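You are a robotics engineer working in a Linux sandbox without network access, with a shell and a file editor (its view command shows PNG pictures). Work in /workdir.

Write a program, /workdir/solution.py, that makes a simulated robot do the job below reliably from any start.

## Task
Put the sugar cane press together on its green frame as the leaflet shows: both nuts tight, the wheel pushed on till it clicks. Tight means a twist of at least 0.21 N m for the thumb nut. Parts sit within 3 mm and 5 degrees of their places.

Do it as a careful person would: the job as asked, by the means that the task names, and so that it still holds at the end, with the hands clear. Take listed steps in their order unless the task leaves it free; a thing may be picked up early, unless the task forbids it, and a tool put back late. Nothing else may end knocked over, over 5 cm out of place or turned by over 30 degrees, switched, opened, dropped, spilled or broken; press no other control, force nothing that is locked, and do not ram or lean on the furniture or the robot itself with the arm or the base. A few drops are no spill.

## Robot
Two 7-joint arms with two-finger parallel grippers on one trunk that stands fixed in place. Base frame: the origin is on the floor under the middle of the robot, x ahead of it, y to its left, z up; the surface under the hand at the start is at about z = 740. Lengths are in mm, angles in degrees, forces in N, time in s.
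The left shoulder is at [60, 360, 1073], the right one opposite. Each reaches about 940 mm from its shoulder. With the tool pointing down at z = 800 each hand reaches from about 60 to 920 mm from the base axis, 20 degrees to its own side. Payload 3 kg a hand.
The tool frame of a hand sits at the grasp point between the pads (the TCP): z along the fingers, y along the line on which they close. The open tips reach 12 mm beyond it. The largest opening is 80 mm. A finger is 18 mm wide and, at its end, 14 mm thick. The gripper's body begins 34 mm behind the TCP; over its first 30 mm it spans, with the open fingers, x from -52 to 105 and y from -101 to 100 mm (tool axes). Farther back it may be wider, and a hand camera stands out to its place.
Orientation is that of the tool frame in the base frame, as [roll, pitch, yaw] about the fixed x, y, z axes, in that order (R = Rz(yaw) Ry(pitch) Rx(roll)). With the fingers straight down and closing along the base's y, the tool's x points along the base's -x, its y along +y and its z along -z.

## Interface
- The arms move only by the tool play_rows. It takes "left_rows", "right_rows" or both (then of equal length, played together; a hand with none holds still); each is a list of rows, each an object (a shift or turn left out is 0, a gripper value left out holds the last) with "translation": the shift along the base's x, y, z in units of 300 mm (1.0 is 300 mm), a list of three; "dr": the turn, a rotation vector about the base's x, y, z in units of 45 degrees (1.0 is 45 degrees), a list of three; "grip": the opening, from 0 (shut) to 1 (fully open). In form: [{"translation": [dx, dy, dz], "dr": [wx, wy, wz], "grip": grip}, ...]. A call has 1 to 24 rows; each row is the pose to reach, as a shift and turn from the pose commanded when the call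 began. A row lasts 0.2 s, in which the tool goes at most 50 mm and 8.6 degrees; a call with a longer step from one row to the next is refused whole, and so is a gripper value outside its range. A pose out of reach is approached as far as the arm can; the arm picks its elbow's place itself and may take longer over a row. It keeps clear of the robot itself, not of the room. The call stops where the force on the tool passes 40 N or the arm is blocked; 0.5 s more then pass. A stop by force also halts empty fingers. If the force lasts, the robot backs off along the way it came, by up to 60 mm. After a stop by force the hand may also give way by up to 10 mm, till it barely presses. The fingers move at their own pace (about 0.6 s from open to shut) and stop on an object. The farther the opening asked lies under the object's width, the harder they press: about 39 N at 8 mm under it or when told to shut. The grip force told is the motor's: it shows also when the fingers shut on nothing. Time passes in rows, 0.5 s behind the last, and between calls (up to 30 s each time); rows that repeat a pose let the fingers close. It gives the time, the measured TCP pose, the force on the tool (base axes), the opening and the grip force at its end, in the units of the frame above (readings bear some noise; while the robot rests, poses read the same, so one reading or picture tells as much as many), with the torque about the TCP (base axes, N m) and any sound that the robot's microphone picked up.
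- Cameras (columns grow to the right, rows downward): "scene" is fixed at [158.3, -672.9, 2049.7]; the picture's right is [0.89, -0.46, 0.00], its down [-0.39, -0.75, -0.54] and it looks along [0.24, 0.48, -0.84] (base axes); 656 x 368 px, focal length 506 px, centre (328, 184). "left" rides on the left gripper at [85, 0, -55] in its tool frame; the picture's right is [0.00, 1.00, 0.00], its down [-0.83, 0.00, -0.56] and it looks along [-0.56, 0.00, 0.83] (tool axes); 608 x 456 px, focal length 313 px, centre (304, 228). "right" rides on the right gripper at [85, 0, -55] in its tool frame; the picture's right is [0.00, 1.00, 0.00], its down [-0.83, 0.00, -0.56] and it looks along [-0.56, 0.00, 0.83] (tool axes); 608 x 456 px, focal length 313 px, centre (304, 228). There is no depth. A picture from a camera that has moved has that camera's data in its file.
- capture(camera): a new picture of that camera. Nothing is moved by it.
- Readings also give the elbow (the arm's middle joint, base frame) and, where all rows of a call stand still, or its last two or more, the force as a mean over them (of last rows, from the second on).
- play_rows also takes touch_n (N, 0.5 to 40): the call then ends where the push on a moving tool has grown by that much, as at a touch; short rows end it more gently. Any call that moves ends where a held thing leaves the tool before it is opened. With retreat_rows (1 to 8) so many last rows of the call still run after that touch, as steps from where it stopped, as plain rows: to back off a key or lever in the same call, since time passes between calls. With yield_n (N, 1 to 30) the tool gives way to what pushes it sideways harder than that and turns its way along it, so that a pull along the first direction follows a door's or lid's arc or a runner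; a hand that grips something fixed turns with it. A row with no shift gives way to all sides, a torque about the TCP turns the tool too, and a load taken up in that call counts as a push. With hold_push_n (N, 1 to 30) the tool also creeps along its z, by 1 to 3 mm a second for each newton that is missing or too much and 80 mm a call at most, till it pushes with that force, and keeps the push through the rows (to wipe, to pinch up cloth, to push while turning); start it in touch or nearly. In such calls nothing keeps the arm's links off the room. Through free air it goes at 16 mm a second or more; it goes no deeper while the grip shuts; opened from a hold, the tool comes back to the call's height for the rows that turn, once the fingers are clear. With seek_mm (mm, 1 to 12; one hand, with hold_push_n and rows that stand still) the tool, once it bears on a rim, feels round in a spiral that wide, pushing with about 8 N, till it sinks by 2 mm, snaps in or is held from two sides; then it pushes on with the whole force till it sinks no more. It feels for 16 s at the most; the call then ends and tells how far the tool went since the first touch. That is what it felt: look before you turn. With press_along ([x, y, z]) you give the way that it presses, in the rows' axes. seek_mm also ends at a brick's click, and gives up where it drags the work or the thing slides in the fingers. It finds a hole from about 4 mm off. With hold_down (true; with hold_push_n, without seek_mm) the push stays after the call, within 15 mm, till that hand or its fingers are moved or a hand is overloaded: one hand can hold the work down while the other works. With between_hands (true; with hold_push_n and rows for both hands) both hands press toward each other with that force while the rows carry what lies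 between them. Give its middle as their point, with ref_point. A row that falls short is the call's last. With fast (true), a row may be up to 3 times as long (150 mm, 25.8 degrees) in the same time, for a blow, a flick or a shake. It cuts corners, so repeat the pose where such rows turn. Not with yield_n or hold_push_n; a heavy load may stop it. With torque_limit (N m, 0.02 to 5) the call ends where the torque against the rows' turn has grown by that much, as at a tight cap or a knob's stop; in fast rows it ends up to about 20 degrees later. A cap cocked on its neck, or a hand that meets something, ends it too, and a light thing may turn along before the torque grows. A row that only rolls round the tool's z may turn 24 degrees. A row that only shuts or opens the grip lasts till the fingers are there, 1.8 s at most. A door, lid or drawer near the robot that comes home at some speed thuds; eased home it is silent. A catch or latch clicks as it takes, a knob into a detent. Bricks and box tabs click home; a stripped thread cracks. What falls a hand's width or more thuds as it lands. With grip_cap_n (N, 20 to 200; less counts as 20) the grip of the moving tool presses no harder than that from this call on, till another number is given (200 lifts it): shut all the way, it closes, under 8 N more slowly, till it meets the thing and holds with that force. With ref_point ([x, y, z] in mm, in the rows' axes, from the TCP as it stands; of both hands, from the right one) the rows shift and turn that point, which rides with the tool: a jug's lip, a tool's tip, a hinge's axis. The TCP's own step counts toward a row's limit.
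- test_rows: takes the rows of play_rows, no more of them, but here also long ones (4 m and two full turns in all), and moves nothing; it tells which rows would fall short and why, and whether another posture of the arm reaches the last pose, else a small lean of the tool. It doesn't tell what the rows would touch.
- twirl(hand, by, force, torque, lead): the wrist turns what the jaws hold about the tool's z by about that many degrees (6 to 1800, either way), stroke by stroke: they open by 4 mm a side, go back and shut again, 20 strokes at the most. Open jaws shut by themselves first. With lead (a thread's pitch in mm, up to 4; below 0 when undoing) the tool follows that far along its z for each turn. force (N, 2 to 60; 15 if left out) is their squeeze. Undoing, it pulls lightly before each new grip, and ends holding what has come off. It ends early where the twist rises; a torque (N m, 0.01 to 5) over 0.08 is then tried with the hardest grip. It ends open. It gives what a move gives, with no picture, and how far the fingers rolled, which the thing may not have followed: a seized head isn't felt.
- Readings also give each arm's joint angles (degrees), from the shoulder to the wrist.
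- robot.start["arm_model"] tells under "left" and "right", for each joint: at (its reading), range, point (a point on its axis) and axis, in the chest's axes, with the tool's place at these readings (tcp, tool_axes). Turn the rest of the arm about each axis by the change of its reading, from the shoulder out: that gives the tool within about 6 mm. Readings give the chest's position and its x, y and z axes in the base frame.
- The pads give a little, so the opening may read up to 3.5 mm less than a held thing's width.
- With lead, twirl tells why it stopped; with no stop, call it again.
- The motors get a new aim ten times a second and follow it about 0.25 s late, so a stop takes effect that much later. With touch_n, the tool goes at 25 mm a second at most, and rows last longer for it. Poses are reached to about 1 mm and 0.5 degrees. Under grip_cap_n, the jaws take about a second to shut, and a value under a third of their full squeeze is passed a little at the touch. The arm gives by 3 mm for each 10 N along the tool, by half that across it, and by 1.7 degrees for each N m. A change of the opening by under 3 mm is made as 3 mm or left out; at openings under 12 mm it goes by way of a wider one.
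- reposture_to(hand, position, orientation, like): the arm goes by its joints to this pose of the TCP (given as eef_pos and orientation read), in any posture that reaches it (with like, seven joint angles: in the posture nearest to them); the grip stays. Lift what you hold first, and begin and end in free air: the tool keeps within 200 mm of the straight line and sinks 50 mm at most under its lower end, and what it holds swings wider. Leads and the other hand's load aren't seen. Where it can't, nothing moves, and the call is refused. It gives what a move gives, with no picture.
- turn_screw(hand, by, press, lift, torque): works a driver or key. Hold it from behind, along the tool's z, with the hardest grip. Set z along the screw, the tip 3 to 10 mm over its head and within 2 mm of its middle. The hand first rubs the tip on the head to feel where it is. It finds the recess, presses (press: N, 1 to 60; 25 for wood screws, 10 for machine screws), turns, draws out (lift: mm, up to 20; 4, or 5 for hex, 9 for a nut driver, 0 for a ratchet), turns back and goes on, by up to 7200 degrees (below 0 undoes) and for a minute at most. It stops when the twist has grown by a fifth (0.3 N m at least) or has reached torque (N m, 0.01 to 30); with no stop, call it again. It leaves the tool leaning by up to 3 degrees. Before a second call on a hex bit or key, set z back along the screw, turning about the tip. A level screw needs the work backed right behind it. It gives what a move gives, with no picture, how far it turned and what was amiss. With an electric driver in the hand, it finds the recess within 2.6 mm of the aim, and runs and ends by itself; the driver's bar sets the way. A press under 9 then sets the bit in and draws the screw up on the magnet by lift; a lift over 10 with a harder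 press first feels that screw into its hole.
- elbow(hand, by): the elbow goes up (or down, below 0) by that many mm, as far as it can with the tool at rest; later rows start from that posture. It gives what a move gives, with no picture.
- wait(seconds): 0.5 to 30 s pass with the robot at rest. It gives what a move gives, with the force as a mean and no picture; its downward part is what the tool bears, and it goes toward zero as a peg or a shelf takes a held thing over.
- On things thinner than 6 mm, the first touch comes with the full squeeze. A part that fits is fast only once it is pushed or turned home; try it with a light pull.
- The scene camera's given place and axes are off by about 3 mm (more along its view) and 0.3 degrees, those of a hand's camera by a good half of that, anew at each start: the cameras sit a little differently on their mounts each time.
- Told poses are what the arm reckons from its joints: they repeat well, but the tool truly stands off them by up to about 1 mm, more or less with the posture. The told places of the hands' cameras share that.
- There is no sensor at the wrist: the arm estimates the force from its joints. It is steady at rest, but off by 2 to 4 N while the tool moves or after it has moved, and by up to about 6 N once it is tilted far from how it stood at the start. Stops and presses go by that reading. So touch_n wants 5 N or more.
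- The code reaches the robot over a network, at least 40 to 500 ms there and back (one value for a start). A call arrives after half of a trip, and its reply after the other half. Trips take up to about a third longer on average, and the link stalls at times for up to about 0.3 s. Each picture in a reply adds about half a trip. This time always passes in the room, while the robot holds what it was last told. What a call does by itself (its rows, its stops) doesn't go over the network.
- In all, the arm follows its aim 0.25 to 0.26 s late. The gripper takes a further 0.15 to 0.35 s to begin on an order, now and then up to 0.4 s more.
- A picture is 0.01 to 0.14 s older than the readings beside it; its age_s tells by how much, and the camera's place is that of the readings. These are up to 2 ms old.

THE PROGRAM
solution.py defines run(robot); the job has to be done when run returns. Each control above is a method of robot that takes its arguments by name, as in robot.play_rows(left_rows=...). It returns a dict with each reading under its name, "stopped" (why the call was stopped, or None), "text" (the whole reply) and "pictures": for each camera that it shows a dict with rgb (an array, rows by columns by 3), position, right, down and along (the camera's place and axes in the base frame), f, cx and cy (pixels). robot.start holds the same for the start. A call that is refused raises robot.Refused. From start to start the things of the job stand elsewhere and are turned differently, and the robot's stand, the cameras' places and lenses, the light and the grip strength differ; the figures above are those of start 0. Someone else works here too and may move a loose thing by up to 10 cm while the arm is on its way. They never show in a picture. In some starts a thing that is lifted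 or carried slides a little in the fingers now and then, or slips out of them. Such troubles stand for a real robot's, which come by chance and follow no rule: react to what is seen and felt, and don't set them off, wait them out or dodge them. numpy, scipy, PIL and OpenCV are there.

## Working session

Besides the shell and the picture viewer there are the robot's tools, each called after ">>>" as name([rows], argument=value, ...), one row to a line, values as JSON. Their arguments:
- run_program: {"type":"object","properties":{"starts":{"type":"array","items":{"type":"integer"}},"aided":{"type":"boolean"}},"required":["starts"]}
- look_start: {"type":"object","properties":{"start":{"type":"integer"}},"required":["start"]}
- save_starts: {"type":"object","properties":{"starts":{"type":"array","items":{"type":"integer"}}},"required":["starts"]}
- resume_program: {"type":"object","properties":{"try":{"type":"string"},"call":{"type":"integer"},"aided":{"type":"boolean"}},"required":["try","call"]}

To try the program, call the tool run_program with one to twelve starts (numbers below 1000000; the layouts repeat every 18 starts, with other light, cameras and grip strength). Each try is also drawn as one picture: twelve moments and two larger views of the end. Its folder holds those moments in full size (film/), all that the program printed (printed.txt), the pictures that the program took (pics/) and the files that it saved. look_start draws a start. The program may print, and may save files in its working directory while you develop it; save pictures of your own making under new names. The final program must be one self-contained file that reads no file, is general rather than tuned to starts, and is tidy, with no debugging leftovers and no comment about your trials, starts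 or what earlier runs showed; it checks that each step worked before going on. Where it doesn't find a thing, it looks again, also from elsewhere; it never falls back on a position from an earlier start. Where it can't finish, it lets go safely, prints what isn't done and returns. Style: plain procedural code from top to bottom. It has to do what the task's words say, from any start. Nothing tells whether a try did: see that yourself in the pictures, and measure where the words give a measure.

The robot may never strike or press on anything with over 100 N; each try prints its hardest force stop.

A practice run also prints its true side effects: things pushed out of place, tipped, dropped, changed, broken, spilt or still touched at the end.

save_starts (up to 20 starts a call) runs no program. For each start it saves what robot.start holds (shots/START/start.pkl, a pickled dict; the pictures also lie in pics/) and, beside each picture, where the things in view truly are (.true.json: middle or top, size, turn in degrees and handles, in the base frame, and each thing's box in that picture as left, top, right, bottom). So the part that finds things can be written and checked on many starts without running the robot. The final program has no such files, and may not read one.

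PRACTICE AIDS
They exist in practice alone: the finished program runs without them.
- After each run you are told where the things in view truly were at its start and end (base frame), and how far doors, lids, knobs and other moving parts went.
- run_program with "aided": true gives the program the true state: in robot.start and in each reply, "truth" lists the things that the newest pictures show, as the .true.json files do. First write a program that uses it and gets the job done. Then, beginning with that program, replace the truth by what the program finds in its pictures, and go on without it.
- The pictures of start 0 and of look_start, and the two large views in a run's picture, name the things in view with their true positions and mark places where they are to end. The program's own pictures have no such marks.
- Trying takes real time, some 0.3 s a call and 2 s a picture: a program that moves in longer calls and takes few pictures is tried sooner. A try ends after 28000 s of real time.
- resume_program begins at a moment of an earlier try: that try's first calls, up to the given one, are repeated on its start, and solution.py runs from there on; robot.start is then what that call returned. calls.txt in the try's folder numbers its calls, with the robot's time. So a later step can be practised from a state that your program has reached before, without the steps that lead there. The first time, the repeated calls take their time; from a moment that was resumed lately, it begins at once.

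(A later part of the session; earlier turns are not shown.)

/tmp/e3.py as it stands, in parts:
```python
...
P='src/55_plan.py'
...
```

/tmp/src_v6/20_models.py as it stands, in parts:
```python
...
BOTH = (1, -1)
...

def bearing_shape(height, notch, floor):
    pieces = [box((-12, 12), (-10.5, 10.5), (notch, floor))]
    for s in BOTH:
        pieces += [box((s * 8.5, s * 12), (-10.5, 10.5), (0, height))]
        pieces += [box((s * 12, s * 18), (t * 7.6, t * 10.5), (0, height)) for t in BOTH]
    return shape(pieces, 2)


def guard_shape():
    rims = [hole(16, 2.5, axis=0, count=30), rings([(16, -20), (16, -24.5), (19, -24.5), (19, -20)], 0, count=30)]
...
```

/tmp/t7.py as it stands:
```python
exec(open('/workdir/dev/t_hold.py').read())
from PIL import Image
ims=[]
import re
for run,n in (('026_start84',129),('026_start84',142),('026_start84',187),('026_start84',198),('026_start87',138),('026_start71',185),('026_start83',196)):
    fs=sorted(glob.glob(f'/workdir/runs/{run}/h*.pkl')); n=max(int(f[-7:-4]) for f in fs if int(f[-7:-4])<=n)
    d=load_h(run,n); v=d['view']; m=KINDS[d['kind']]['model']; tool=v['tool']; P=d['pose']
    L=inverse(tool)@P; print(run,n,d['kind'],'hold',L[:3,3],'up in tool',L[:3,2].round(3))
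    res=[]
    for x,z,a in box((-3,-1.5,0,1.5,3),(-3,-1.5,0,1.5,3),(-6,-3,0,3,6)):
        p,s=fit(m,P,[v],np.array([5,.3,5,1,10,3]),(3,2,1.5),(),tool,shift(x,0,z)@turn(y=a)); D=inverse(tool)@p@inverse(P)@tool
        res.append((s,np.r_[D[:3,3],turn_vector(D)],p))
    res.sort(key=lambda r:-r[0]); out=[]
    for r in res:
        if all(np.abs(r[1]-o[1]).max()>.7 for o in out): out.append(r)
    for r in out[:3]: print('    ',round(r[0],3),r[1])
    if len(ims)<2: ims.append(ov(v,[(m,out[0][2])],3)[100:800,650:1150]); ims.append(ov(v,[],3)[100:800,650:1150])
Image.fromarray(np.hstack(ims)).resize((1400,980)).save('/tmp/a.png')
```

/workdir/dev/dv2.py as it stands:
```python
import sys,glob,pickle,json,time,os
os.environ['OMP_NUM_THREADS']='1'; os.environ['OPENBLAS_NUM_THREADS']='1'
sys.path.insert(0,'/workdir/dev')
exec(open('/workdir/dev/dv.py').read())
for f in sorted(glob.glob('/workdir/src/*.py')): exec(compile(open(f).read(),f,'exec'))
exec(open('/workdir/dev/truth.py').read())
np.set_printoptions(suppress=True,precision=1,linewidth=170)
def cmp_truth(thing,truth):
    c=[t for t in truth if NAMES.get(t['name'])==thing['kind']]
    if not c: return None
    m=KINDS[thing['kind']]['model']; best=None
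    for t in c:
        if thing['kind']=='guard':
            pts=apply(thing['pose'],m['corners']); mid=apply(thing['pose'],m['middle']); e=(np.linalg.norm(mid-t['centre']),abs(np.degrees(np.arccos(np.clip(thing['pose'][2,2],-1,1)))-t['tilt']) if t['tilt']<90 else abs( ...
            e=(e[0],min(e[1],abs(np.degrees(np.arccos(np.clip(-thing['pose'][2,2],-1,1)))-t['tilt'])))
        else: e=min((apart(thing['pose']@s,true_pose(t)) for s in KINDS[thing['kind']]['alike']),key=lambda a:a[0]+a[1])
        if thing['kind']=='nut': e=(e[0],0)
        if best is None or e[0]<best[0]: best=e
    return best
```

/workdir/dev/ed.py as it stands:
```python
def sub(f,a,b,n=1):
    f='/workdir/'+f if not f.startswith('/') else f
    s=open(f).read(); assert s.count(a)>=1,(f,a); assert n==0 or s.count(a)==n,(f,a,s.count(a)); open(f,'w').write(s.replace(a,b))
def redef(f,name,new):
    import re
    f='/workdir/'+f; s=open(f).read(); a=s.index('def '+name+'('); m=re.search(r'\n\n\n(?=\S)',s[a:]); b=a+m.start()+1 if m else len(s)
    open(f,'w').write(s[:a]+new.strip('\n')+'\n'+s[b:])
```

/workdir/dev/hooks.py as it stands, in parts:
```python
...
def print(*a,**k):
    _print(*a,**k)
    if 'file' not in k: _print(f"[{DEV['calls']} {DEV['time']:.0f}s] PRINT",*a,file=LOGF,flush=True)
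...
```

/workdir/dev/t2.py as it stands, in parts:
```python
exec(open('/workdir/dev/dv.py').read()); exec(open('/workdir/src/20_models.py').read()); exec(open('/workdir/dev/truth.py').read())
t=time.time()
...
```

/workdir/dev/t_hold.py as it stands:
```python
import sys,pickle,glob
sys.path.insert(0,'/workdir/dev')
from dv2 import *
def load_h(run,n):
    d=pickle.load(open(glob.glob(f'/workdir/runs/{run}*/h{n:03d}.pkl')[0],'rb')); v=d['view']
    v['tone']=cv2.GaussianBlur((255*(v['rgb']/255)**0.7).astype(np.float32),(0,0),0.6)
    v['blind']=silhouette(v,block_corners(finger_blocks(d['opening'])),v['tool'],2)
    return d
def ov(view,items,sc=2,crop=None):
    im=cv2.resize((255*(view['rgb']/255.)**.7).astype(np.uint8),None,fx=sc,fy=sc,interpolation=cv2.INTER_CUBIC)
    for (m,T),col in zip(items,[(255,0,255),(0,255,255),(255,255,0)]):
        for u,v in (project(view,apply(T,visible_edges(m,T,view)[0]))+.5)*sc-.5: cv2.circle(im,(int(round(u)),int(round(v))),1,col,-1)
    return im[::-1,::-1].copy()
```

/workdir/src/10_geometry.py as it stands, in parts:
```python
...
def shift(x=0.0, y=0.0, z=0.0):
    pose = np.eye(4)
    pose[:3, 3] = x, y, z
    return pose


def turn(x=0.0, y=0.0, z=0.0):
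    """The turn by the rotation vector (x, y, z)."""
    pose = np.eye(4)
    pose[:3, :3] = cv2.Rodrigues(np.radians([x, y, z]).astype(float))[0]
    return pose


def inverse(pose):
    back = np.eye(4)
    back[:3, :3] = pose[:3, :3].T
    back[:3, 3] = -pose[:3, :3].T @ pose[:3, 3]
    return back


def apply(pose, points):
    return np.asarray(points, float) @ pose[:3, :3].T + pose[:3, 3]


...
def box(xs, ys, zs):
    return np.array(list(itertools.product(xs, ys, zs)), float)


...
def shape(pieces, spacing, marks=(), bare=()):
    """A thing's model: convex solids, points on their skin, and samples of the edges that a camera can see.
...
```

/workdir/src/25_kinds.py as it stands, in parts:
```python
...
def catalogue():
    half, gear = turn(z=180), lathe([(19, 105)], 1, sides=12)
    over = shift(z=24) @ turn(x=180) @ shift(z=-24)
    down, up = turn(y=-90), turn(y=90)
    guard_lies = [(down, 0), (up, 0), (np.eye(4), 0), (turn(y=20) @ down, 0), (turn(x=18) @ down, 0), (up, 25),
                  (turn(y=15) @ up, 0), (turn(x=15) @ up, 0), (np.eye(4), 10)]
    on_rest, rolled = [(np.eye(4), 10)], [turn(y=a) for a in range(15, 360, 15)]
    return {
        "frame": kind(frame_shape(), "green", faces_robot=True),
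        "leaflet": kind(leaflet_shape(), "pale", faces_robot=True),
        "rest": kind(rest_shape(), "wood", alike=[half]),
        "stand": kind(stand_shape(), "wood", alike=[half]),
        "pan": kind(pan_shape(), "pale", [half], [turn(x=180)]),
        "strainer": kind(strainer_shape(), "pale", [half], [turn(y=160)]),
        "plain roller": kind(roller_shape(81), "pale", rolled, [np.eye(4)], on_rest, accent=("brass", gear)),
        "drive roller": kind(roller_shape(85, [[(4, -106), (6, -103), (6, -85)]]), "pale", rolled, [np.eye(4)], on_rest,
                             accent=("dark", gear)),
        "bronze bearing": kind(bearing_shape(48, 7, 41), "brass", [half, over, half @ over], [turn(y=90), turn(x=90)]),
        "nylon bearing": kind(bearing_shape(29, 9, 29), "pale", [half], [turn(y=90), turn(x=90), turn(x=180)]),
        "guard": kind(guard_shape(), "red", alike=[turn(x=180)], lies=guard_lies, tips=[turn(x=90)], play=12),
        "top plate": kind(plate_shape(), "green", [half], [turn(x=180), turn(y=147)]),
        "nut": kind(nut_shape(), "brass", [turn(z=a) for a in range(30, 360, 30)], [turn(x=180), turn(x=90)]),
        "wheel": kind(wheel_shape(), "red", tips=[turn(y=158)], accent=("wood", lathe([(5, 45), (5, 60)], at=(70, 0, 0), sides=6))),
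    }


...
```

View /tmp/a.png

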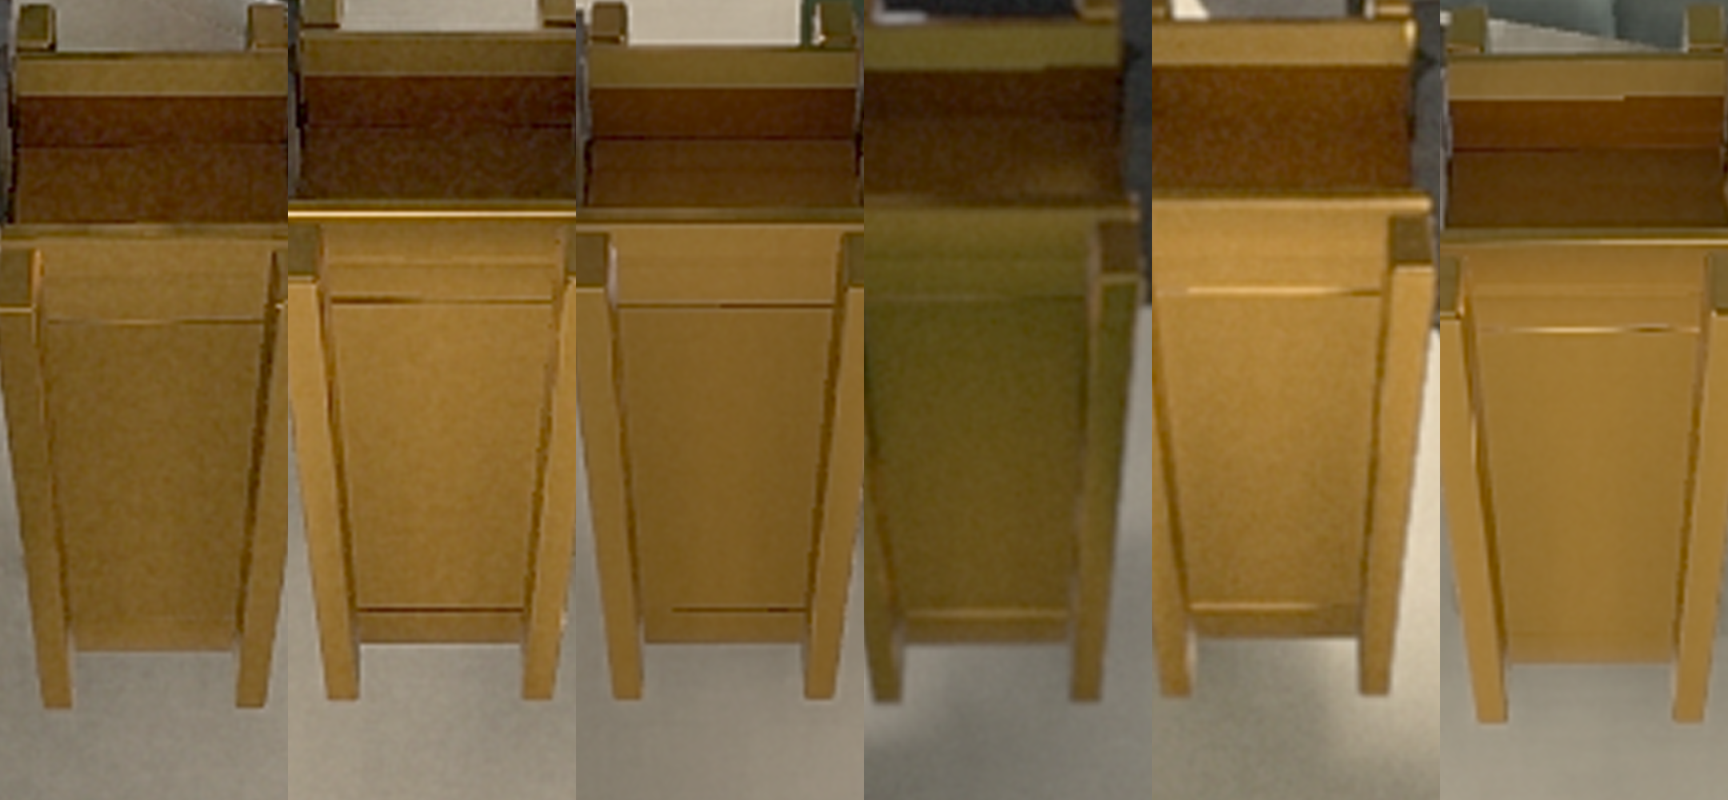

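```bash
cd /workdir && cat > /tmp/t11.py <<'EOF'
exec(open('/workdir/dev/t_hold.py').read())
from scipy.optimize import least_squares
np.set_printoptions(precision=2,suppress=True,linewidth=200)
# rows read from the sheet (display px), refined to the strongest gradient within 1 px
names=['farflange','farwall','chamb','floor','nearin','nearflange','seamtop','seambot','wallbot','flangebot']
R={('026_start84',129):[4,54,97,147,225,306,321,None,650,707],
   ('026_start84',187):[None,31,75,126,202,281,300,609,643,698],
   ('026_start84',218):[4,45,88,138,210,288,305,609,643,698],
   ('026_start82',143):[None,20,65,None,194,266,290,607,637,694],
   ('026_start87',122):[7,55,97,149,230,316,329,None,662,721]}
obs=[]
for i,((run,n),rows) in enumerate(R.items()):
    d=load_h(run,n); v=d['view']; C=inverse(v['tool'])@v['pose']
    for nm,r in zip(names,rows):
        if r is None: continue
        row=455-((300+r/.8+.5)/5-.5)
        obs.append((i,nm,row,C,v))
def pts(p):
    H,a,c,dd,e,s,fx,wx=p[:8]
    return dict(farflange=(-fx,H-e),farwall=(-wx,H),chamb=(-8.5,H-c),floor=(-8.5,H-dd),nearin=(a,H),nearflange=(fx,H-e),seamtop=(wx,H-s),seambot=(wx,s),wallbot=(wx,0),flangebot=(fx,e))
def res(p):
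    out=[];P=pts(p)
    for i,nm,row,C,v in obs:
        x,z,t=p[8+3*i:11+3*i]; X,Z=P[nm]
        q=apply(shift(x,0,z)@turn(y=t)@turn(x=180),(X,0,Z)); l=apply(inverse(C),q)
        out.append((l[1]/l[2]*v['f']+v['centre'][1]-row)/.4)
    for i in range(len(R)): out+= [(p[8+3*i]-5)/1.0,(p[9+3*i]-45)/1.2,p[10+3*i]/.6]
    out+=[(p[6]-18)/.7,(p[7]-12)/.3,(p[0]-48)/1.5]
    return out
r=least_squares(res,[48,10.5,3,7,0,7,18,12]+[5,45,0]*len(R)); print(dict(zip('H a c d e s fx wx'.split(),r.x[:8].round(2)))); print(r.x[8:].reshape(-1,3)); print(np.array(res(r.x))[:len(obs)]*.4)
print('sd',np.sqrt(np.diag(np.linalg.inv(r.jac.T@r.jac)))[:11])
EOF
python /tmp/t11.py
```

```text
{'H': np.float64(46.7), 'a': np.float64(9.05), 'c': np.float64(1.36), 'd': np.float64(5.59), 'e': np.float64(-0.58), 's': np.float64(5.62), 'fx': np.float64(17.91), 'wx': np.float64(12.04)}
[[ 4.35 45.7  -0.44]
 [ 4.7  43.89 -0.05]
 [ 4.23 44.36  0.55]
 [ 3.71 43.4   0.2 ]
 [ 4.26 43.51 -0.4 ]]
[-0.36  0.15  0.22  0.25 -0.19 -0.    0.12 -0.5   0.26 -0.15  0.12 -0.04 -0.   -0.1   0.15  0.15 -0.16 -0.    0.73 -0.5  -0.1  -0.1  -0.24  0.24 -0.07 -0.01 -0.25  0.25 -0.41  0.11  0.86 -0.81  0.21
  0.75 -0.7  -0.08  0.33  0.06 -0.36 -0.1  -0.41  0.38  0.1  -0.53  0.41]
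sd [0.34 0.15 0.11 0.11 0.1  0.14 0.17 0.17 0.37 0.42 0.26]
```

```bash
cd /workdir && ls runs/004_start1 runs/005_start1 | head -90; cat dev/util.py | head -40
```

```text
runs/004_start1:
bronze0.pkl
bronze0.png
bronze1.pkl
bronze1.png
bronze2.pkl
bronze2.png
calls.txt
film
film.png
fr0.pkl
fr0.png
fr1.pkl
fr1.png
fr10.pkl
fr10.png
fr11.pkl
fr11.png
fr12.pkl
fr12.png
fr13.pkl
fr13.png
fr14.pkl
fr14.png
fr15.pkl
fr15.png
fr16.pkl
fr16.png
fr2.pkl
fr2.png
fr3.pkl
fr3.png
fr4.pkl
fr4.png
fr5.pkl
fr5.png
fr6.pkl
fr6.png
fr7.pkl
fr7.png
fr8.pkl
fr8.png
fr9.pkl
fr9.png
gear0.pkl
gear0.png
gear1.pkl
gear1.png
guard0.pkl
guard0.png
guard1.pkl
guard1.png
guard2.pkl
guard2.png
nut0.pkl
nut0.png
nylon0.pkl
nylon0.png
nylon1.pkl
nylon1.png
nylon2.pkl
nylon2.png
pan0.pkl
pan0.png
pan1.pkl
pan1.png
pan2.pkl
pan2.png
pics
plate0.pkl
plate0.png
plate1.pkl
plate1.png
plate2.pkl
plate2.png
printed.txt
rollers0.pkl
rollers0.png
rollers1.pkl
rollers1.png
rollers2.pkl
rollers2.png
solution.py
stand0.pkl
stand0.png
stand1.pkl
stand1.png
stand2.pkl
stand2.png
strainer0.pkl
import numpy as np, cv2, pickle, json
def load(path):
    d=pickle.load(open(path,'rb')); return d['pic']
def proj(pic,P):
    d=np.asarray(P,float)-pic['position']
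    z=d@pic['along']
    return np.stack([pic['cx']+pic['f']*(d@pic['right'])/z,pic['cy']+pic['f']*(d@pic['down'])/z],-1)
def ray(pic,u,v):
    return pic['along']+pic['right']*(u-pic['cx'])/pic['f']+pic['down']*(v-pic['cy'])/pic['f']
def onz(pic,u,v,z):
    r=ray(pic,u,v); return pic['position']+r*(z-pic['position'][2])/r[2]
def plane_view(pic,o,ex,ey,xr,yr,s,grid=10):
    xs=np.arange(xr[0],xr[1],1/s); ys=np.arange(yr[1],yr[0],-1/s)
    X,Y=np.meshgrid(xs,ys)
    P=np.asarray(o,float)+X[...,None]*np.asarray(ex,float)+Y[...,None]*np.asarray(ey,float)
    uv=(proj(pic,P)-0.5).astype(np.float32)
    im=cv2.remap(pic['rgb'],uv[...,0],uv[...,1],cv2.INTER_CUBIC)
    if grid:
        ov=im.copy()
        for g in range(int(np.ceil(xr[0]/grid))*grid,int(xr[1]),grid):
            u=int(round((g-xr[0])*s)); cv2.line(ov,(u,0),(u,im.shape[0]),(255,255,0),1)
        for g in range(int(np.ceil(yr[0]/grid))*grid,int(yr[1]),grid):
            v=int(round((yr[1]-g)*s)); cv2.line(ov,(0,v),(im.shape[1],v),(255,255,0),1)
        im=cv2.addWeighted(ov,0.25,im,0.75,0)
        for g in range(int(np.ceil(xr[0]/grid/2))*grid*2,int(xr[1]),grid*2):
            cv2.putText(im,str(g),(int((g-xr[0])*s)-8,12),0,0.4,(0,255,255),1)
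        for g in range(int(np.ceil(yr[0]/grid/2))*grid*2,int(yr[1]),grid*2):
            cv2.putText(im,str(g),(0,int((yr[1]-g)*s)+4),0,0.4,(0,255,255),1)
    return im
def sheet(ims,n,path):
    h=max(i.shape[0] for i in ims); w=max(i.shape[1] for i in ims)
    ims=[np.pad(i,((0,h-i.shape[0]),(0,w-i.shape[1]),(0,0))) for i in ims]
    while len(ims)%n: ims.append(np.zeros_like(ims[0]))
    cv2.imwrite(path,np.vstack([np.hstack(ims[i:i+n]) for i in range(0,len(ims),n)])[:,:,::-1])
```

```bash
cd /workdir && cat > /tmp/t12.py <<'EOF'
import cv2,numpy as np,glob
ims=[cv2.imread(f) for f in sorted(glob.glob('runs/004_start1/bronze*.png'))+sorted(glob.glob('runs/004_start1/nylon*.png'))]
cv2.imwrite('/tmp/a.png',np.vstack([np.hstack(ims[:3]),np.hstack(ims[3:6])]))
EOF
python /tmp/t12.py
```

```text
(no output)
```

View /tmp/a.png

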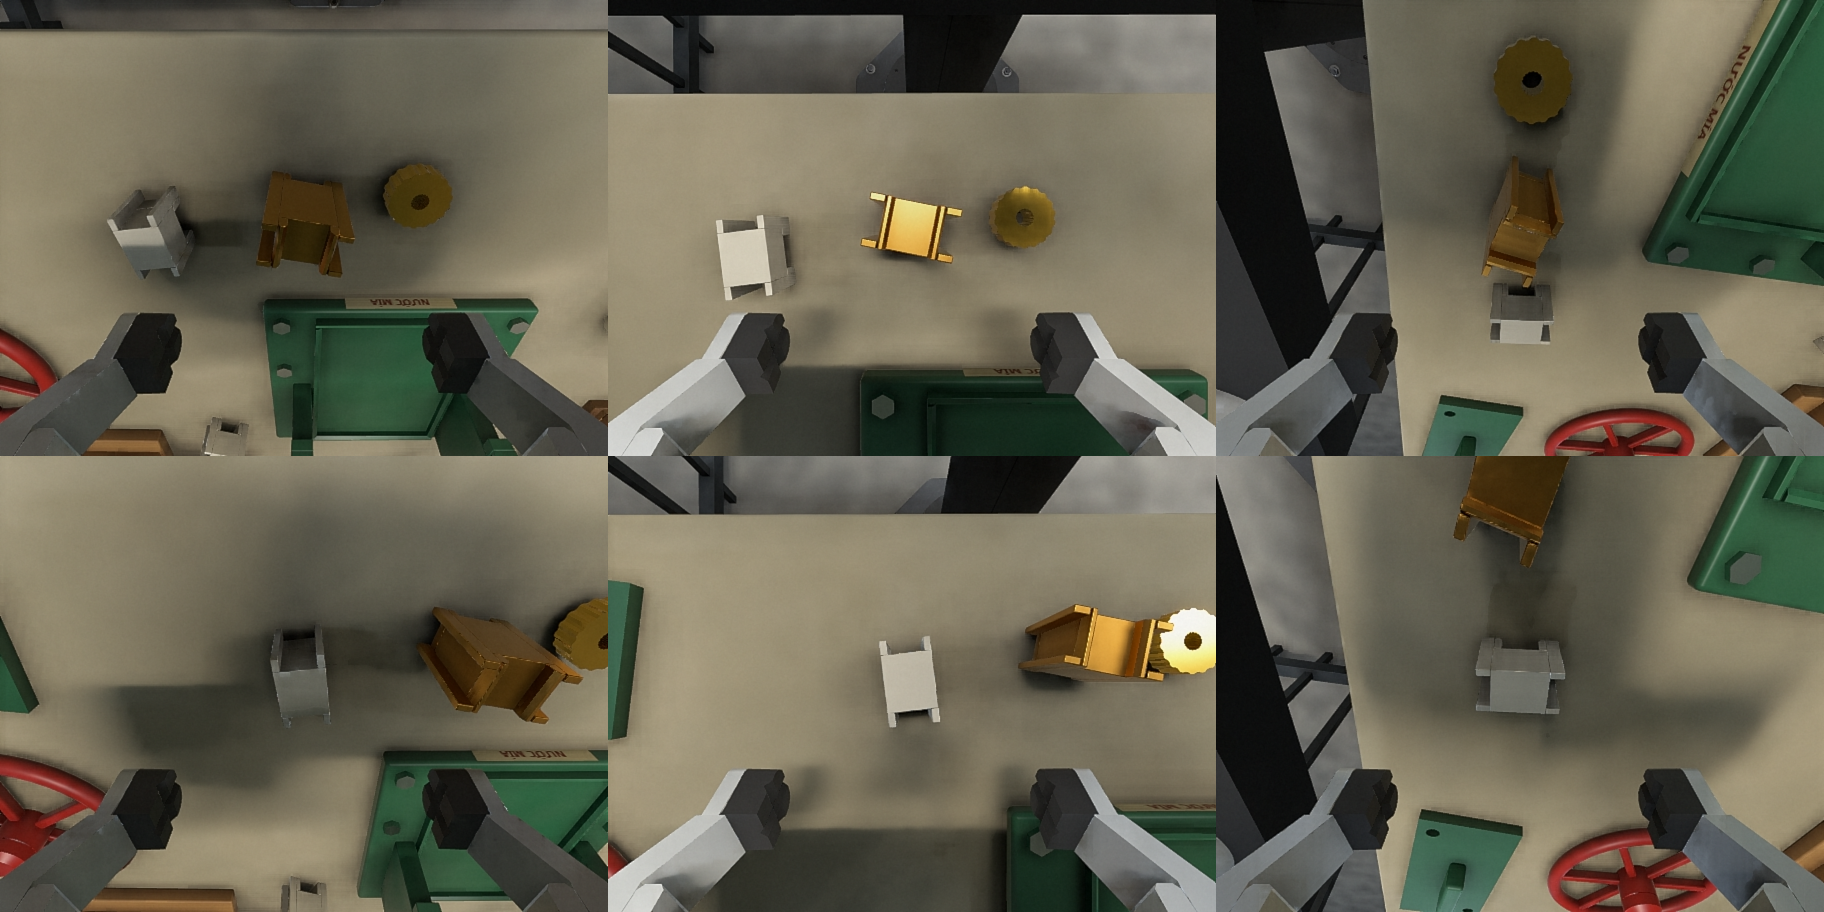

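```bash
cd /workdir && cat > /tmp/t12.py <<'EOF'
import cv2,numpy as np,glob
def z(f,x,y,w=70,s=6):
    im=cv2.imread('runs/004_start1/'+f+'.png'); im=(255*(im/255.)**.6).astype(np.uint8)
    return cv2.resize(im[y-w:y+w,x-w:x+w],None,fx=s*70/w,fy=s*70/w,interpolation=cv2.INTER_CUBIC)[:840,:840]
a=[z('bronze1',304,228,56),z('bronze0',306,222,56),z('nylon0',495,208,84),z('nylon1',490,190,84)]
cv2.imwrite('/tmp/a.png',np.vstack([np.hstack(a[:2]),np.hstack(a[2:])]))
EOF
python /tmp/t12.py
```

```text
(no output)
```

View /tmp/a.png

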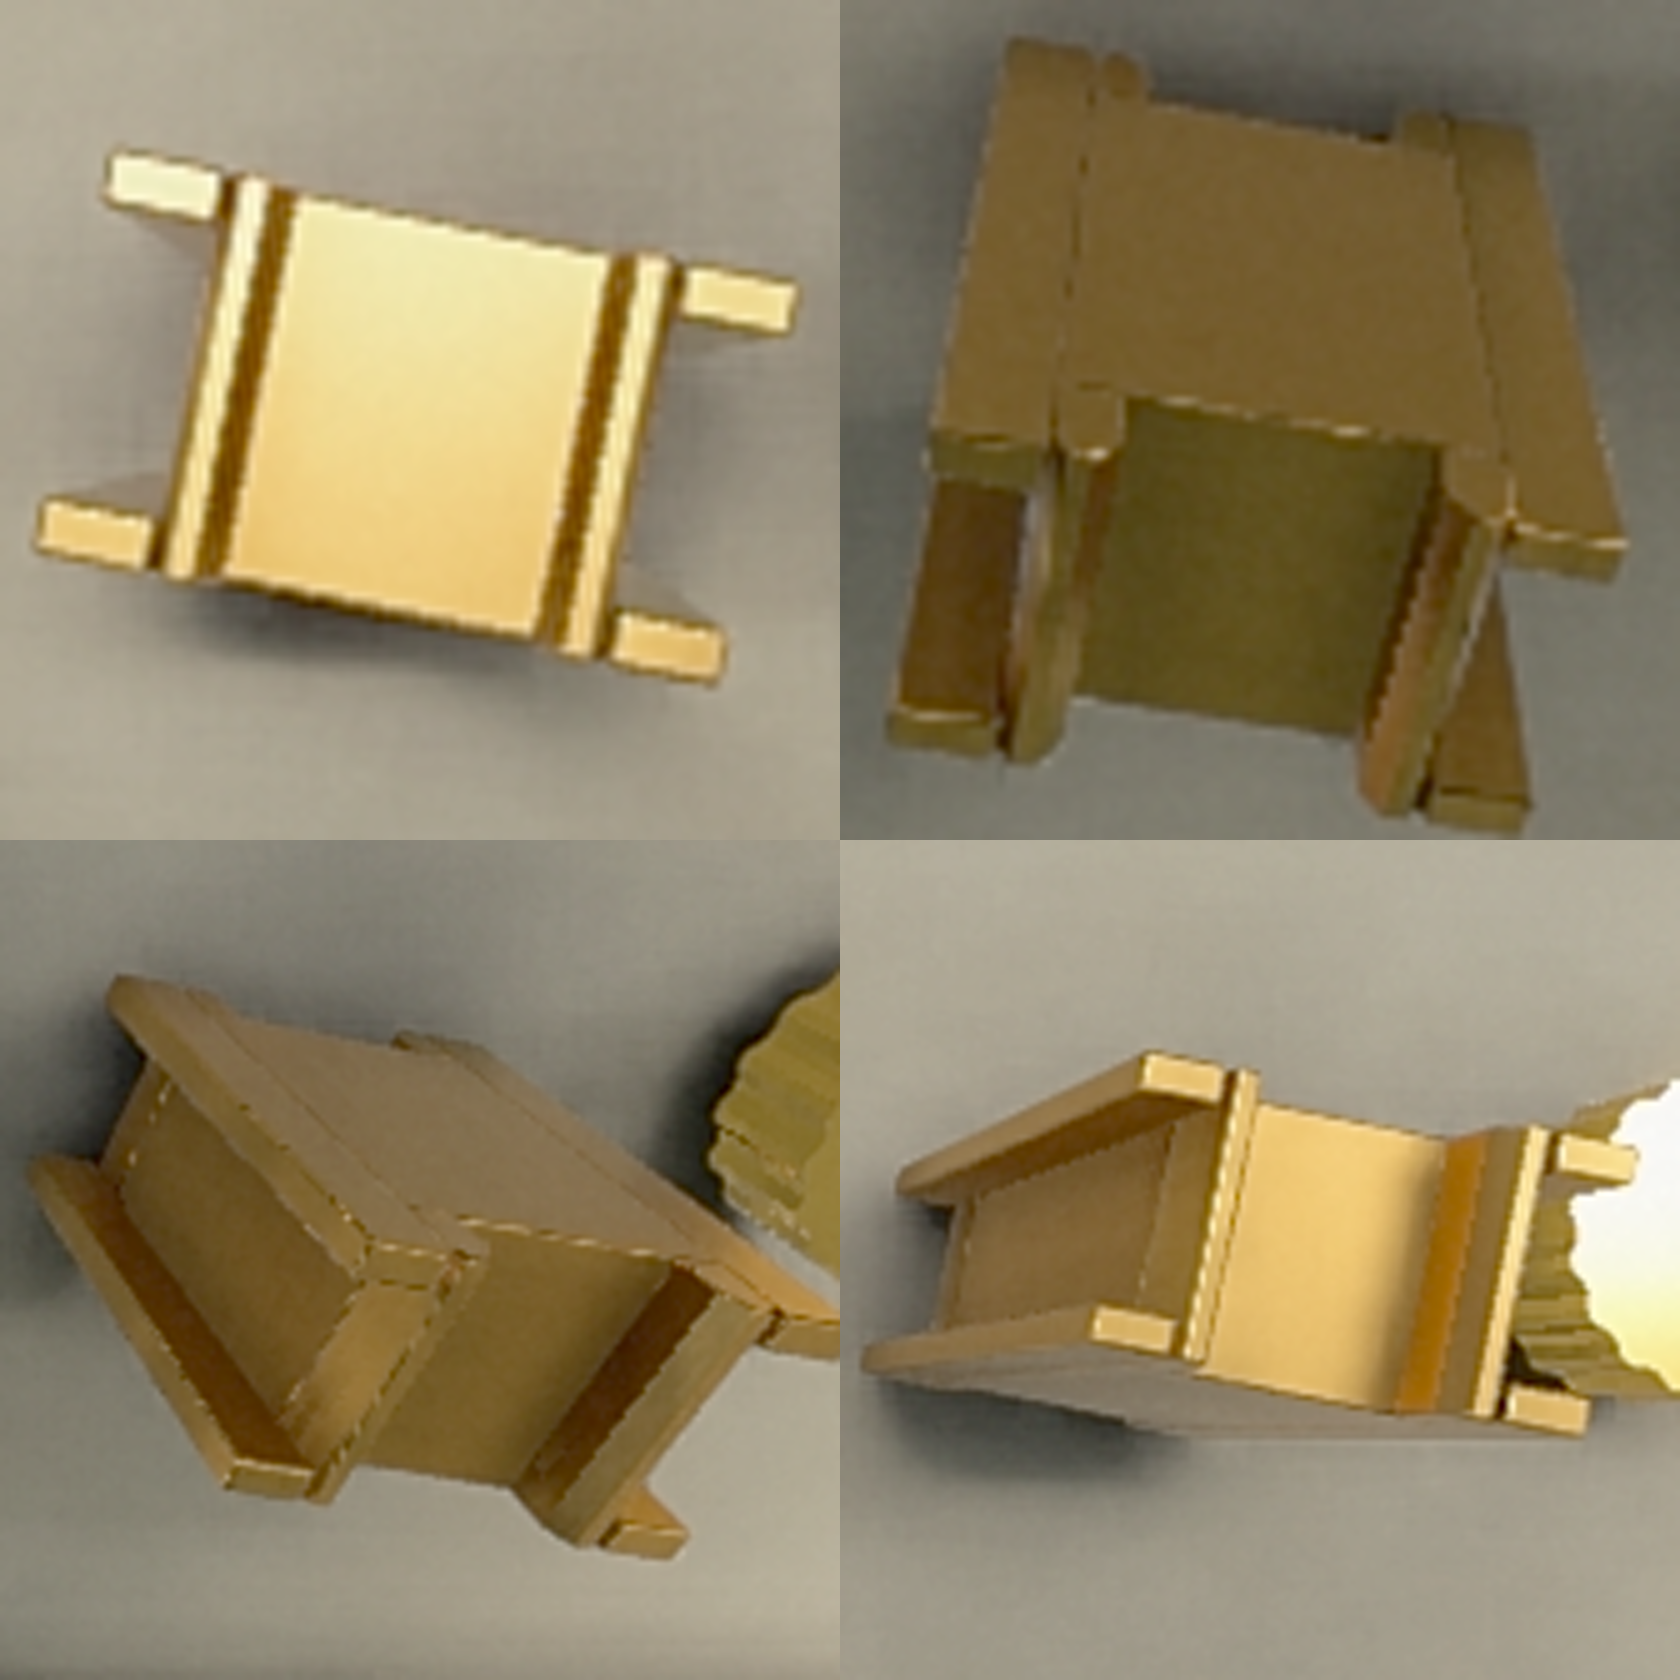

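```bash
cd /workdir && python - <<'EOF'
s=open('/tmp/t11.py').read()
s=s.replace("farwall=(-wx,H),chamb=(-8.5,H-c),floor=(-8.5,H-dd)","farwall=(-b,H),chamb=(-8.4,H-c),floor=(-8.4,H-dd)").replace("wallbot=(wx,0)","wallbot=(b,0)").replace("H,a,c,dd,e,s,fx,wx=p[:8]","H,a,c,dd,e,s,fx,b=p[:8]; wx=12")
s=s.replace("(p[7]-12)/.3","(p[7]-11.2)/.3,(p[1]-9.6)/.3").replace("fx wx'","fx b'")
open('/tmp/t11.py','w').write(s)
EOF
python /tmp/t11.py
```

```text
{'H': np.float64(47.75), 'a': np.float64(9.69), 'c': np.float64(1.78), 'd': np.float64(6.01), 'e': np.float64(-0.04), 's': np.float64(6.12), 'fx': np.float64(17.78), 'b': np.float64(11.24)}
[[ 4.76 46.02 -0.41]
 [ 4.93 44.36  0.01]
 [ 4.52 44.75  0.55]
 [ 3.93 43.9   0.26]
 [ 4.67 43.82 -0.36]]
[-0.59  0.34  0.28  0.27 -0.21  0.05 -0.   -0.13 -0.03 -0.04  0.06 -0.11  0.03 -0.01  0.05 -0.2   0.33 -0.12  0.48 -0.27 -0.06 -0.08 -0.19  0.28 -0.18 -0.35  0.22  0.13 -0.3   0.02  0.9  -0.76  0.08
  0.41 -0.22 -0.19  0.09  0.26 -0.29 -0.08 -0.43  0.45 -0.03 -0.14  0.1 ]
sd [0.32 0.17 0.12 0.13 0.12 0.13 0.09 0.15 0.35 0.42 0.2 ]
```

```bash
cd /workdir && cp -r src /tmp/src_v7 && python - <<'EOF'
exec(open('dev/ed.py').read())
redef('src/20_models.py','bearing_shape','''def bearing_shape(height, notch, floor):
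    wall = [(9.8, 0), (11.2, 0), (8.4, 1.8), (12, 3)]
    wall += [(x, height - z) for x, z in wall] if floor < height else [(8.4, height), (12, height)]
    pieces = [box((-12, 12), (-10.5, 10.5), (notch, floor))]
    for s in BOTH:
        pieces += [np.array([(s * x, y, z) for x, z in wall for y in (-10.5, 10.5)])]
        pieces += [box((s * 12, s * 17.9), (t * 7.6, t * 10.5), (0, height)) for t in BOTH]
    return shape(pieces, 2)
''')
sub('src/25_kinds.py','bearing_shape(48, 7, 41)','bearing_shape(48, 6, 42)')
EOF
timeout 300 python /tmp/t7.py
```

```text
026_start84 129 bronze bearing hold [ 5.2 -0.2 44.5] up in tool [-0.  0. -1.]
     0.76 [ 0.2  0.1  1.4 -0.  -0.5 -0.3]
     0.731 [ 1.3  0.   1.   0.1 -2.3 -0.1]
     0.716 [ 0.6  0.1  1.3 -0.  -1.3 -0.3]
026_start84 142 bronze bearing hold [ 1.1 -0.1 47.2] up in tool [ 0.1  0.  -1. ]
     0.747 [-1.7 -0.   0.2 -0.2  3.9 -0.4]
     0.746 [-2.2 -0.   0.5 -0.2  5.  -0.4]
     0.721 [-0.9  0.  -0.2 -0.   2.8 -0.2]
026_start84 187 bronze bearing hold [ 5.  0. 45.] up in tool [-0. -0. -1.]
     0.765 [ 0.9  0.1 -0.8  0.2 -1.  -0. ]
     0.737 [ 1.5  0.1 -1.   0.3 -1.9  0. ]
     0.725 [-0.   0.  -0.6  0.1  0.7 -0.1]
026_start84 198 bronze bearing hold [ 5.  0. 45.] up in tool [-0. -0. -1.]
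     0.72 [ 0.8 -0.  -0.8  0.2 -0.9  0.1]
     0.712 [ 1.1 -0.  -1.8  0.3 -0.3  0.3]
     0.705 [-0.1  0.  -0.6  0.2  0.7 -0.1]
026_start87 138 bronze bearing hold [ 3.2 -0.5 44.2] up in tool [ 0.1  0.  -1. ]
     0.776 [-0.3  0.1 -0.5  0.1  2.5 -0. ]
     0.775 [-1.3  0.   0.  -0.2  4.4 -0.3]
     0.73 [ 0.4  0.1 -0.7  0.1  1.3  0.1]
026_start71 185 bronze bearing hold [ 3.6 -0.5 44. ] up in tool [ 0.1  0.  -1. ]
     0.721 [-1.5 -0.  -0.2 -0.1  3.8 -0.1]
     0.688 [-1.   0.  -0.1 -0.   2.8 -0.1]
     0.666 [-0.3  0.  -0.2  0.   1.6 -0. ]
026_start83 196 bronze bearing hold [ 3.  -0.1 44.7] up in tool [ 0.1  0.  -1. ]
     0.689 [-1.5 -0.   0.  -0.2  4.5 -0.3]
     0.679 [ 0.2  0.  -0.7 -0.   1.7 -0.2]
     0.678 [-1.1 -0.  -0.2 -0.2  3.4 -0.3]
```

View /tmp/a.png

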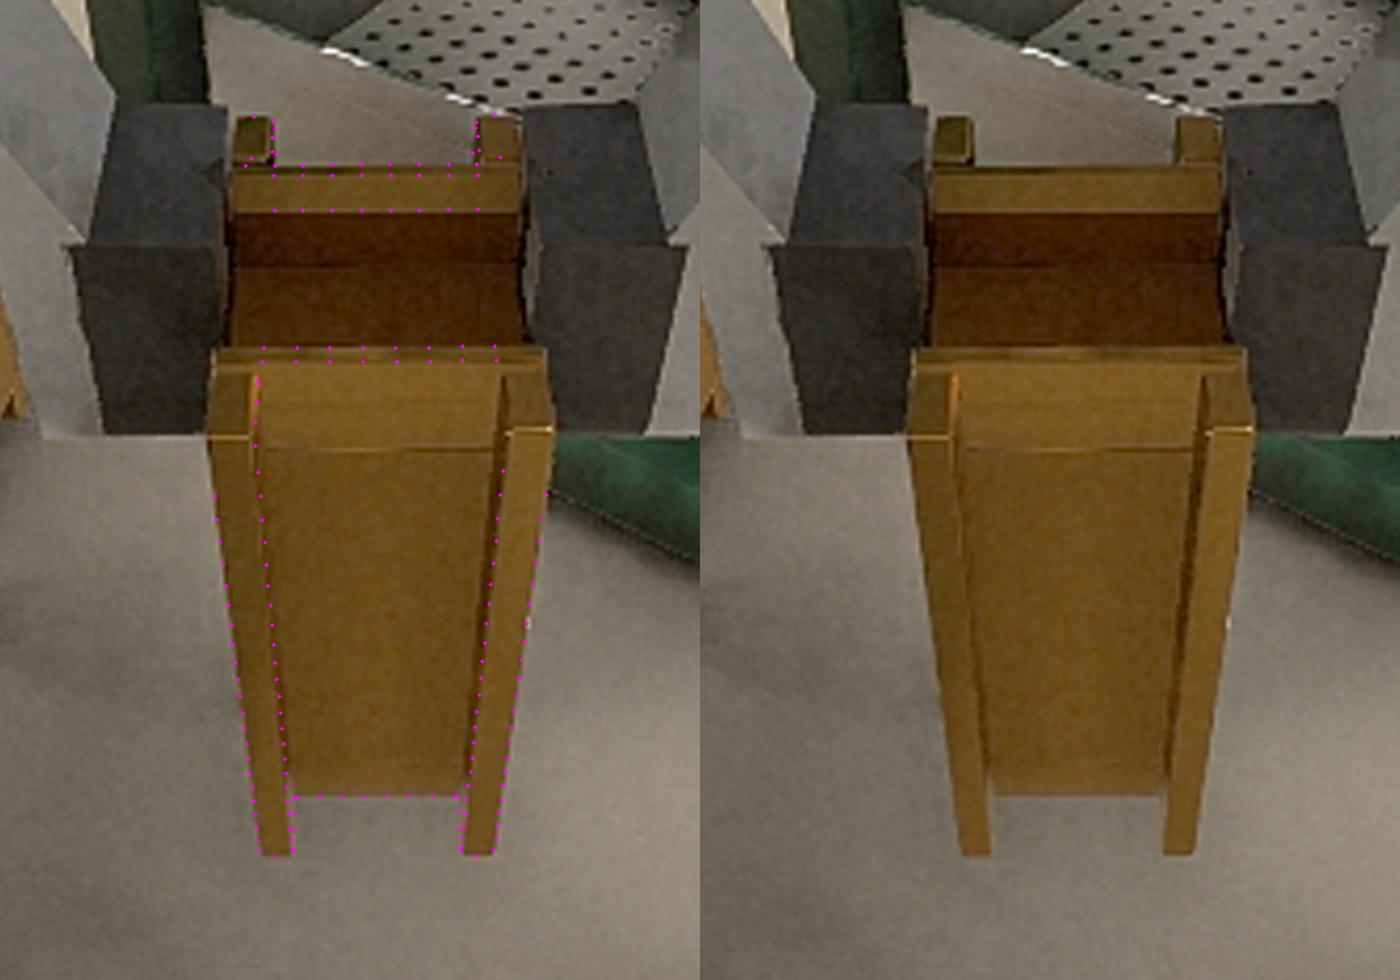

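```bash
cd /workdir && grep -n "def fit_best" -A22 src/*.py | cut -d- -f3- ; cat src/65_look.py
```

```text
src/65_look.py:36:def fit_best(model, pose, guesses, views, freedom, reaches, others=(), pivot=None, expected=0):
    """The best fit from these guesses of how far the pose is off; the first of them is favoured a little."""
    fits = [fit(model, pose, views, freedom, reaches, others, pivot, guess, expected) for guess in guesses]
    return fits[np.argmax([share + 0.03 * (k == 0) for k, (_, share) in enumerate(fits)])]


def neighbours(cell, thing):
    return models_of(other for other in cell["things"] if other is not thing)


def find_again(cell, thing, views):
    """Sets a lying thing's pose by these views. Tells whether it is still there."""
    what = KINDS[thing["kind"]]
    guesses = [shift(*off) for off in (0 * X, 4 * X, -4 * X, 4 * Y, -4 * Y)]
    freedom = np.maximum(lying_freedom(max(what["play"], 3 * thing["fallen"]), 5), (0, 0, 1.5, 0, 0, 0))
    pose, share = fit_best(what["model"], thing["pose"], guesses, views, freedom, (8, 5, 3, 2, 1.5), neighbours(cell, thing))
    LOGFIT(cell, "again", thing, pose, share, views[-1])  #dbg
    if share > 0.3:
        thing["pose"] = pose
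    return share > 0.3


def missing(cell, names):


# ---------------------------------------------------------------- looking at the table

# Things that are told from one another by one search, in the order in which they are looked for.
LOOK_ALIKES = [["leaflet"], ["wheel", "guard"], ["top plate"], ["pan", "strainer"], ["plain roller", "drive roller"],
               ["rest", "stand"], ["bronze bearing", "nut"], ["nylon bearing"]]
# Sets of views that cover the table: how far ahead of the frame, to its sides and over the table they are taken.
SPREADS = [(-40, 245, 430), (-110, 120, 340), (-80, 380, 360), (20, 60, 380)]


def look(cell, arm):
    view = make_view(cell["robot"].capture(camera=arm["hand"])["pictures"][arm["hand"]], arm["opening"], arm["mount_error"])
    arm["now"] = view["tool"]
    LOGLOOK(cell, arm, view)  #dbg
    return view


def look_down(cell, arm, x, y, distance, lean=0.0, yaw=0.0):
    """A view of this spot of the table, from so far off, leaning toward the robot; none if the arm can't get there."""
    spot = np.array([x, y, cell["table"]["z"]])
    cameras = [turn(z=yaw + other) @ turn(y=34.2 - lean - more) @ DOWN @ MOUNT for more in (0, 15, 30) for other in (0, 40, -40)]
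    tools = np.array([shift(*spot - camera[:3, 3]) @ camera @ shift(z=-distance) @ inverse(MOUNT) for camera in cameras])
    room = room_of(cell, cell["things"], [at_home(other_arm(cell, arm))])
    postures, costs = postures_for(room, arm, tools)
    costs += np.where(hand_gaps(room, hand_blocks(80), tools, 30) < 25, np.inf, np.arange(len(tools)) / 2)
    if costs.min() == np.inf:
        return []
    make_way_for(cell, arm)
    travel(cell, arm, postures[costs.argmin()])
    if arm["opening"] < 75:
        set_jaws(cell, arm, 80)
    return [look(cell, arm)]


def fit_best(model, pose, guesses, views, freedom, reaches, others=(), pivot=None, expected=0):
    """The best fit from these guesses of how far the pose is off; the first of them is favoured a little."""
    fits = [fit(model, pose, views, freedom, reaches, others, pivot, guess, expected) for guess in guesses]
    return fits[np.argmax([share + 0.03 * (k == 0) for k, (_, share) in enumerate(fits)])]


def neighbours(cell, thing):
    return models_of(other for other in cell["things"] if other is not thing)


def find_again(cell, thing, views):
    """Sets a lying thing's pose by these views. Tells whether it is still there."""
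    what = KINDS[thing["kind"]]
    guesses = [shift(*off) for off in (0 * X, 4 * X, -4 * X, 4 * Y, -4 * Y)]
    freedom = np.maximum(lying_freedom(max(what["play"], 3 * thing["fallen"]), 5), (0, 0, 1.5, 0, 0, 0))
    pose, share = fit_best(what["model"], thing["pose"], guesses, views, freedom, (8, 5, 3, 2, 1.5), neighbours(cell, thing))
    LOGFIT(cell, "again", thing, pose, share, views[-1])  #dbg
    if share > 0.3:
        thing["pose"] = pose
    return share > 0.3


def missing(cell, names):
    """The names, each as often as a thing of that kind is not known."""
    return [name for name in sorted(set(names))
            for _ in range(max(PARTS.count(name), 1) - sum(thing["kind"] == name for thing in cell["things"]))]


def take_stock(cell, views, least_merit=0.3):
    """Forgets the loose things that the views show to be gone, and looks in the views for all that isn't known."""
    for thing in loose_things(cell, ["rest", "stand", *PARTS]):
        model, others = KINDS[thing["kind"]]["model"], neighbours(cell, thing)
        clear = [view for view in views if sight(model, thing["pose"], view, others) > 0.6]
        if clear and not find_again(cell, thing, clear):
            forget(cell, thing)
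    for name in missing(cell, cell["fallen"]):
        LOGRUMMAGE(cell, name, views)  #dbg
        cell["things"] += rummage(name, views, cell["things"], cell["table"], cell["lost"]["pose"][:3, 3], least_merit)
        LOGFOUND(cell, name, views)  #dbg
    for group in LOOK_ALIKES:
        names = missing(cell, set(group) - cell["fallen"])
        if names:
            found = search(names, views, cell["things"], cell["table"])  #dbg
            for thing in found: LOGFIT(cell, "found", thing, thing["pose"], thing["merit"], None)  #dbg
            cell["things"] += found; continue  #dbg
            cell["things"] += search(names, views, cell["things"], cell["table"])


def loose_things(cell, names):
    held = [id(arm["load"]) for arm in cell["arms"].values()]
    return [thing for thing in cell["things"] if thing["kind"] in names and not thing["seated"] and id(thing) not in held]


def arms_in_turn(cell):
    """The arm that is out, then the other."""
    return sorted(cell["arms"].values(), key=lambda arm: -np.abs(arm["posture"] - arm["home"]).max())


def views_of_table(cell, x, y, distance):
    """Views of the table's far and near part on either side, centred so far from the frame."""
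    frame = cell["frame"]["pose"]
    return [view for arm in arms_in_turn(cell) for ahead, lean in ((x + 230, 20), (x, 0))
            for view in look_down(cell, arm, frame[0, 3] + ahead, frame[1, 3] + arm["side"] * y, distance, lean)]


def views_about(cell, spot, distance):
    """Views of a spot from above, from the front and from either side, each by the arm of the side that it is taken from."""
    slants = [(0, 0, 0), (30, -50, 140), (30, 50, -140), (35, 0, 0)]
    return [view for arm in arms_in_turn(cell) for lean, yaw, aside in slants if (spot[1] + aside > 0) == (arm["side"] > 0)
            for view in look_down(cell, arm, spot[0], spot[1], distance, lean, yaw)]


def set_frame(cell, pose):
    cell["frame"]["pose"] = pose
    cell["table"] = dict(z=pose[2, 3], low=pose[:2, 3] + (-265, -603), high=pose[:2, 3] + (445, 605))


def survey(cell):
    """Finds the frame, and then the things on the table about it."""
    for x, y in ((560, 0), (480, -120), (620, 100)):
        views = look_down(cell, cell["arms"]["right"], x, y, 540, 10)
        found = search(["frame"], views, [], dict(cell["table"], low=(200, -350), high=(900, 350)))
        if found:
            break
    else:
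        raise Setback("the green frame is not to be seen")
    cell["frame"] = dict(found[0], seated=True)
    cell.update(things=[cell["frame"]], lost=dict(cell["frame"], kind=None))
    set_frame(cell, found[0]["pose"])
    views += views_of_table(cell, *SPREADS[0])
    set_frame(cell, fit(KINDS["frame"]["model"], found[0]["pose"], views, np.array([8, 8, 8, 0.1, 0.1, 3]))[0])
    take_stock(cell, views)
    for spread in SPREADS[1:3]:
        if missing(cell, sum(LOOK_ALIKES, [])):
            take_stock(cell, views + views_of_table(cell, *spread))


def look_for(cell, name, attempt):
    """Looks for a part: about the spot where the last was lost, then over the table, from other places at each attempt."""
    views = views_about(cell, cell["lost"]["pose"][:3, 3], (370, 430, 330)[attempt % 3])
    take_stock(cell, views, 0.5)
    if missing(cell, [name]):
        take_stock(cell, views + views_of_table(cell, *SPREADS[attempt % 4]))
    cell["fallen"].update(missing(cell, [name]))
    cell["lost"] = dict(cell["lost"], kind=None)
```

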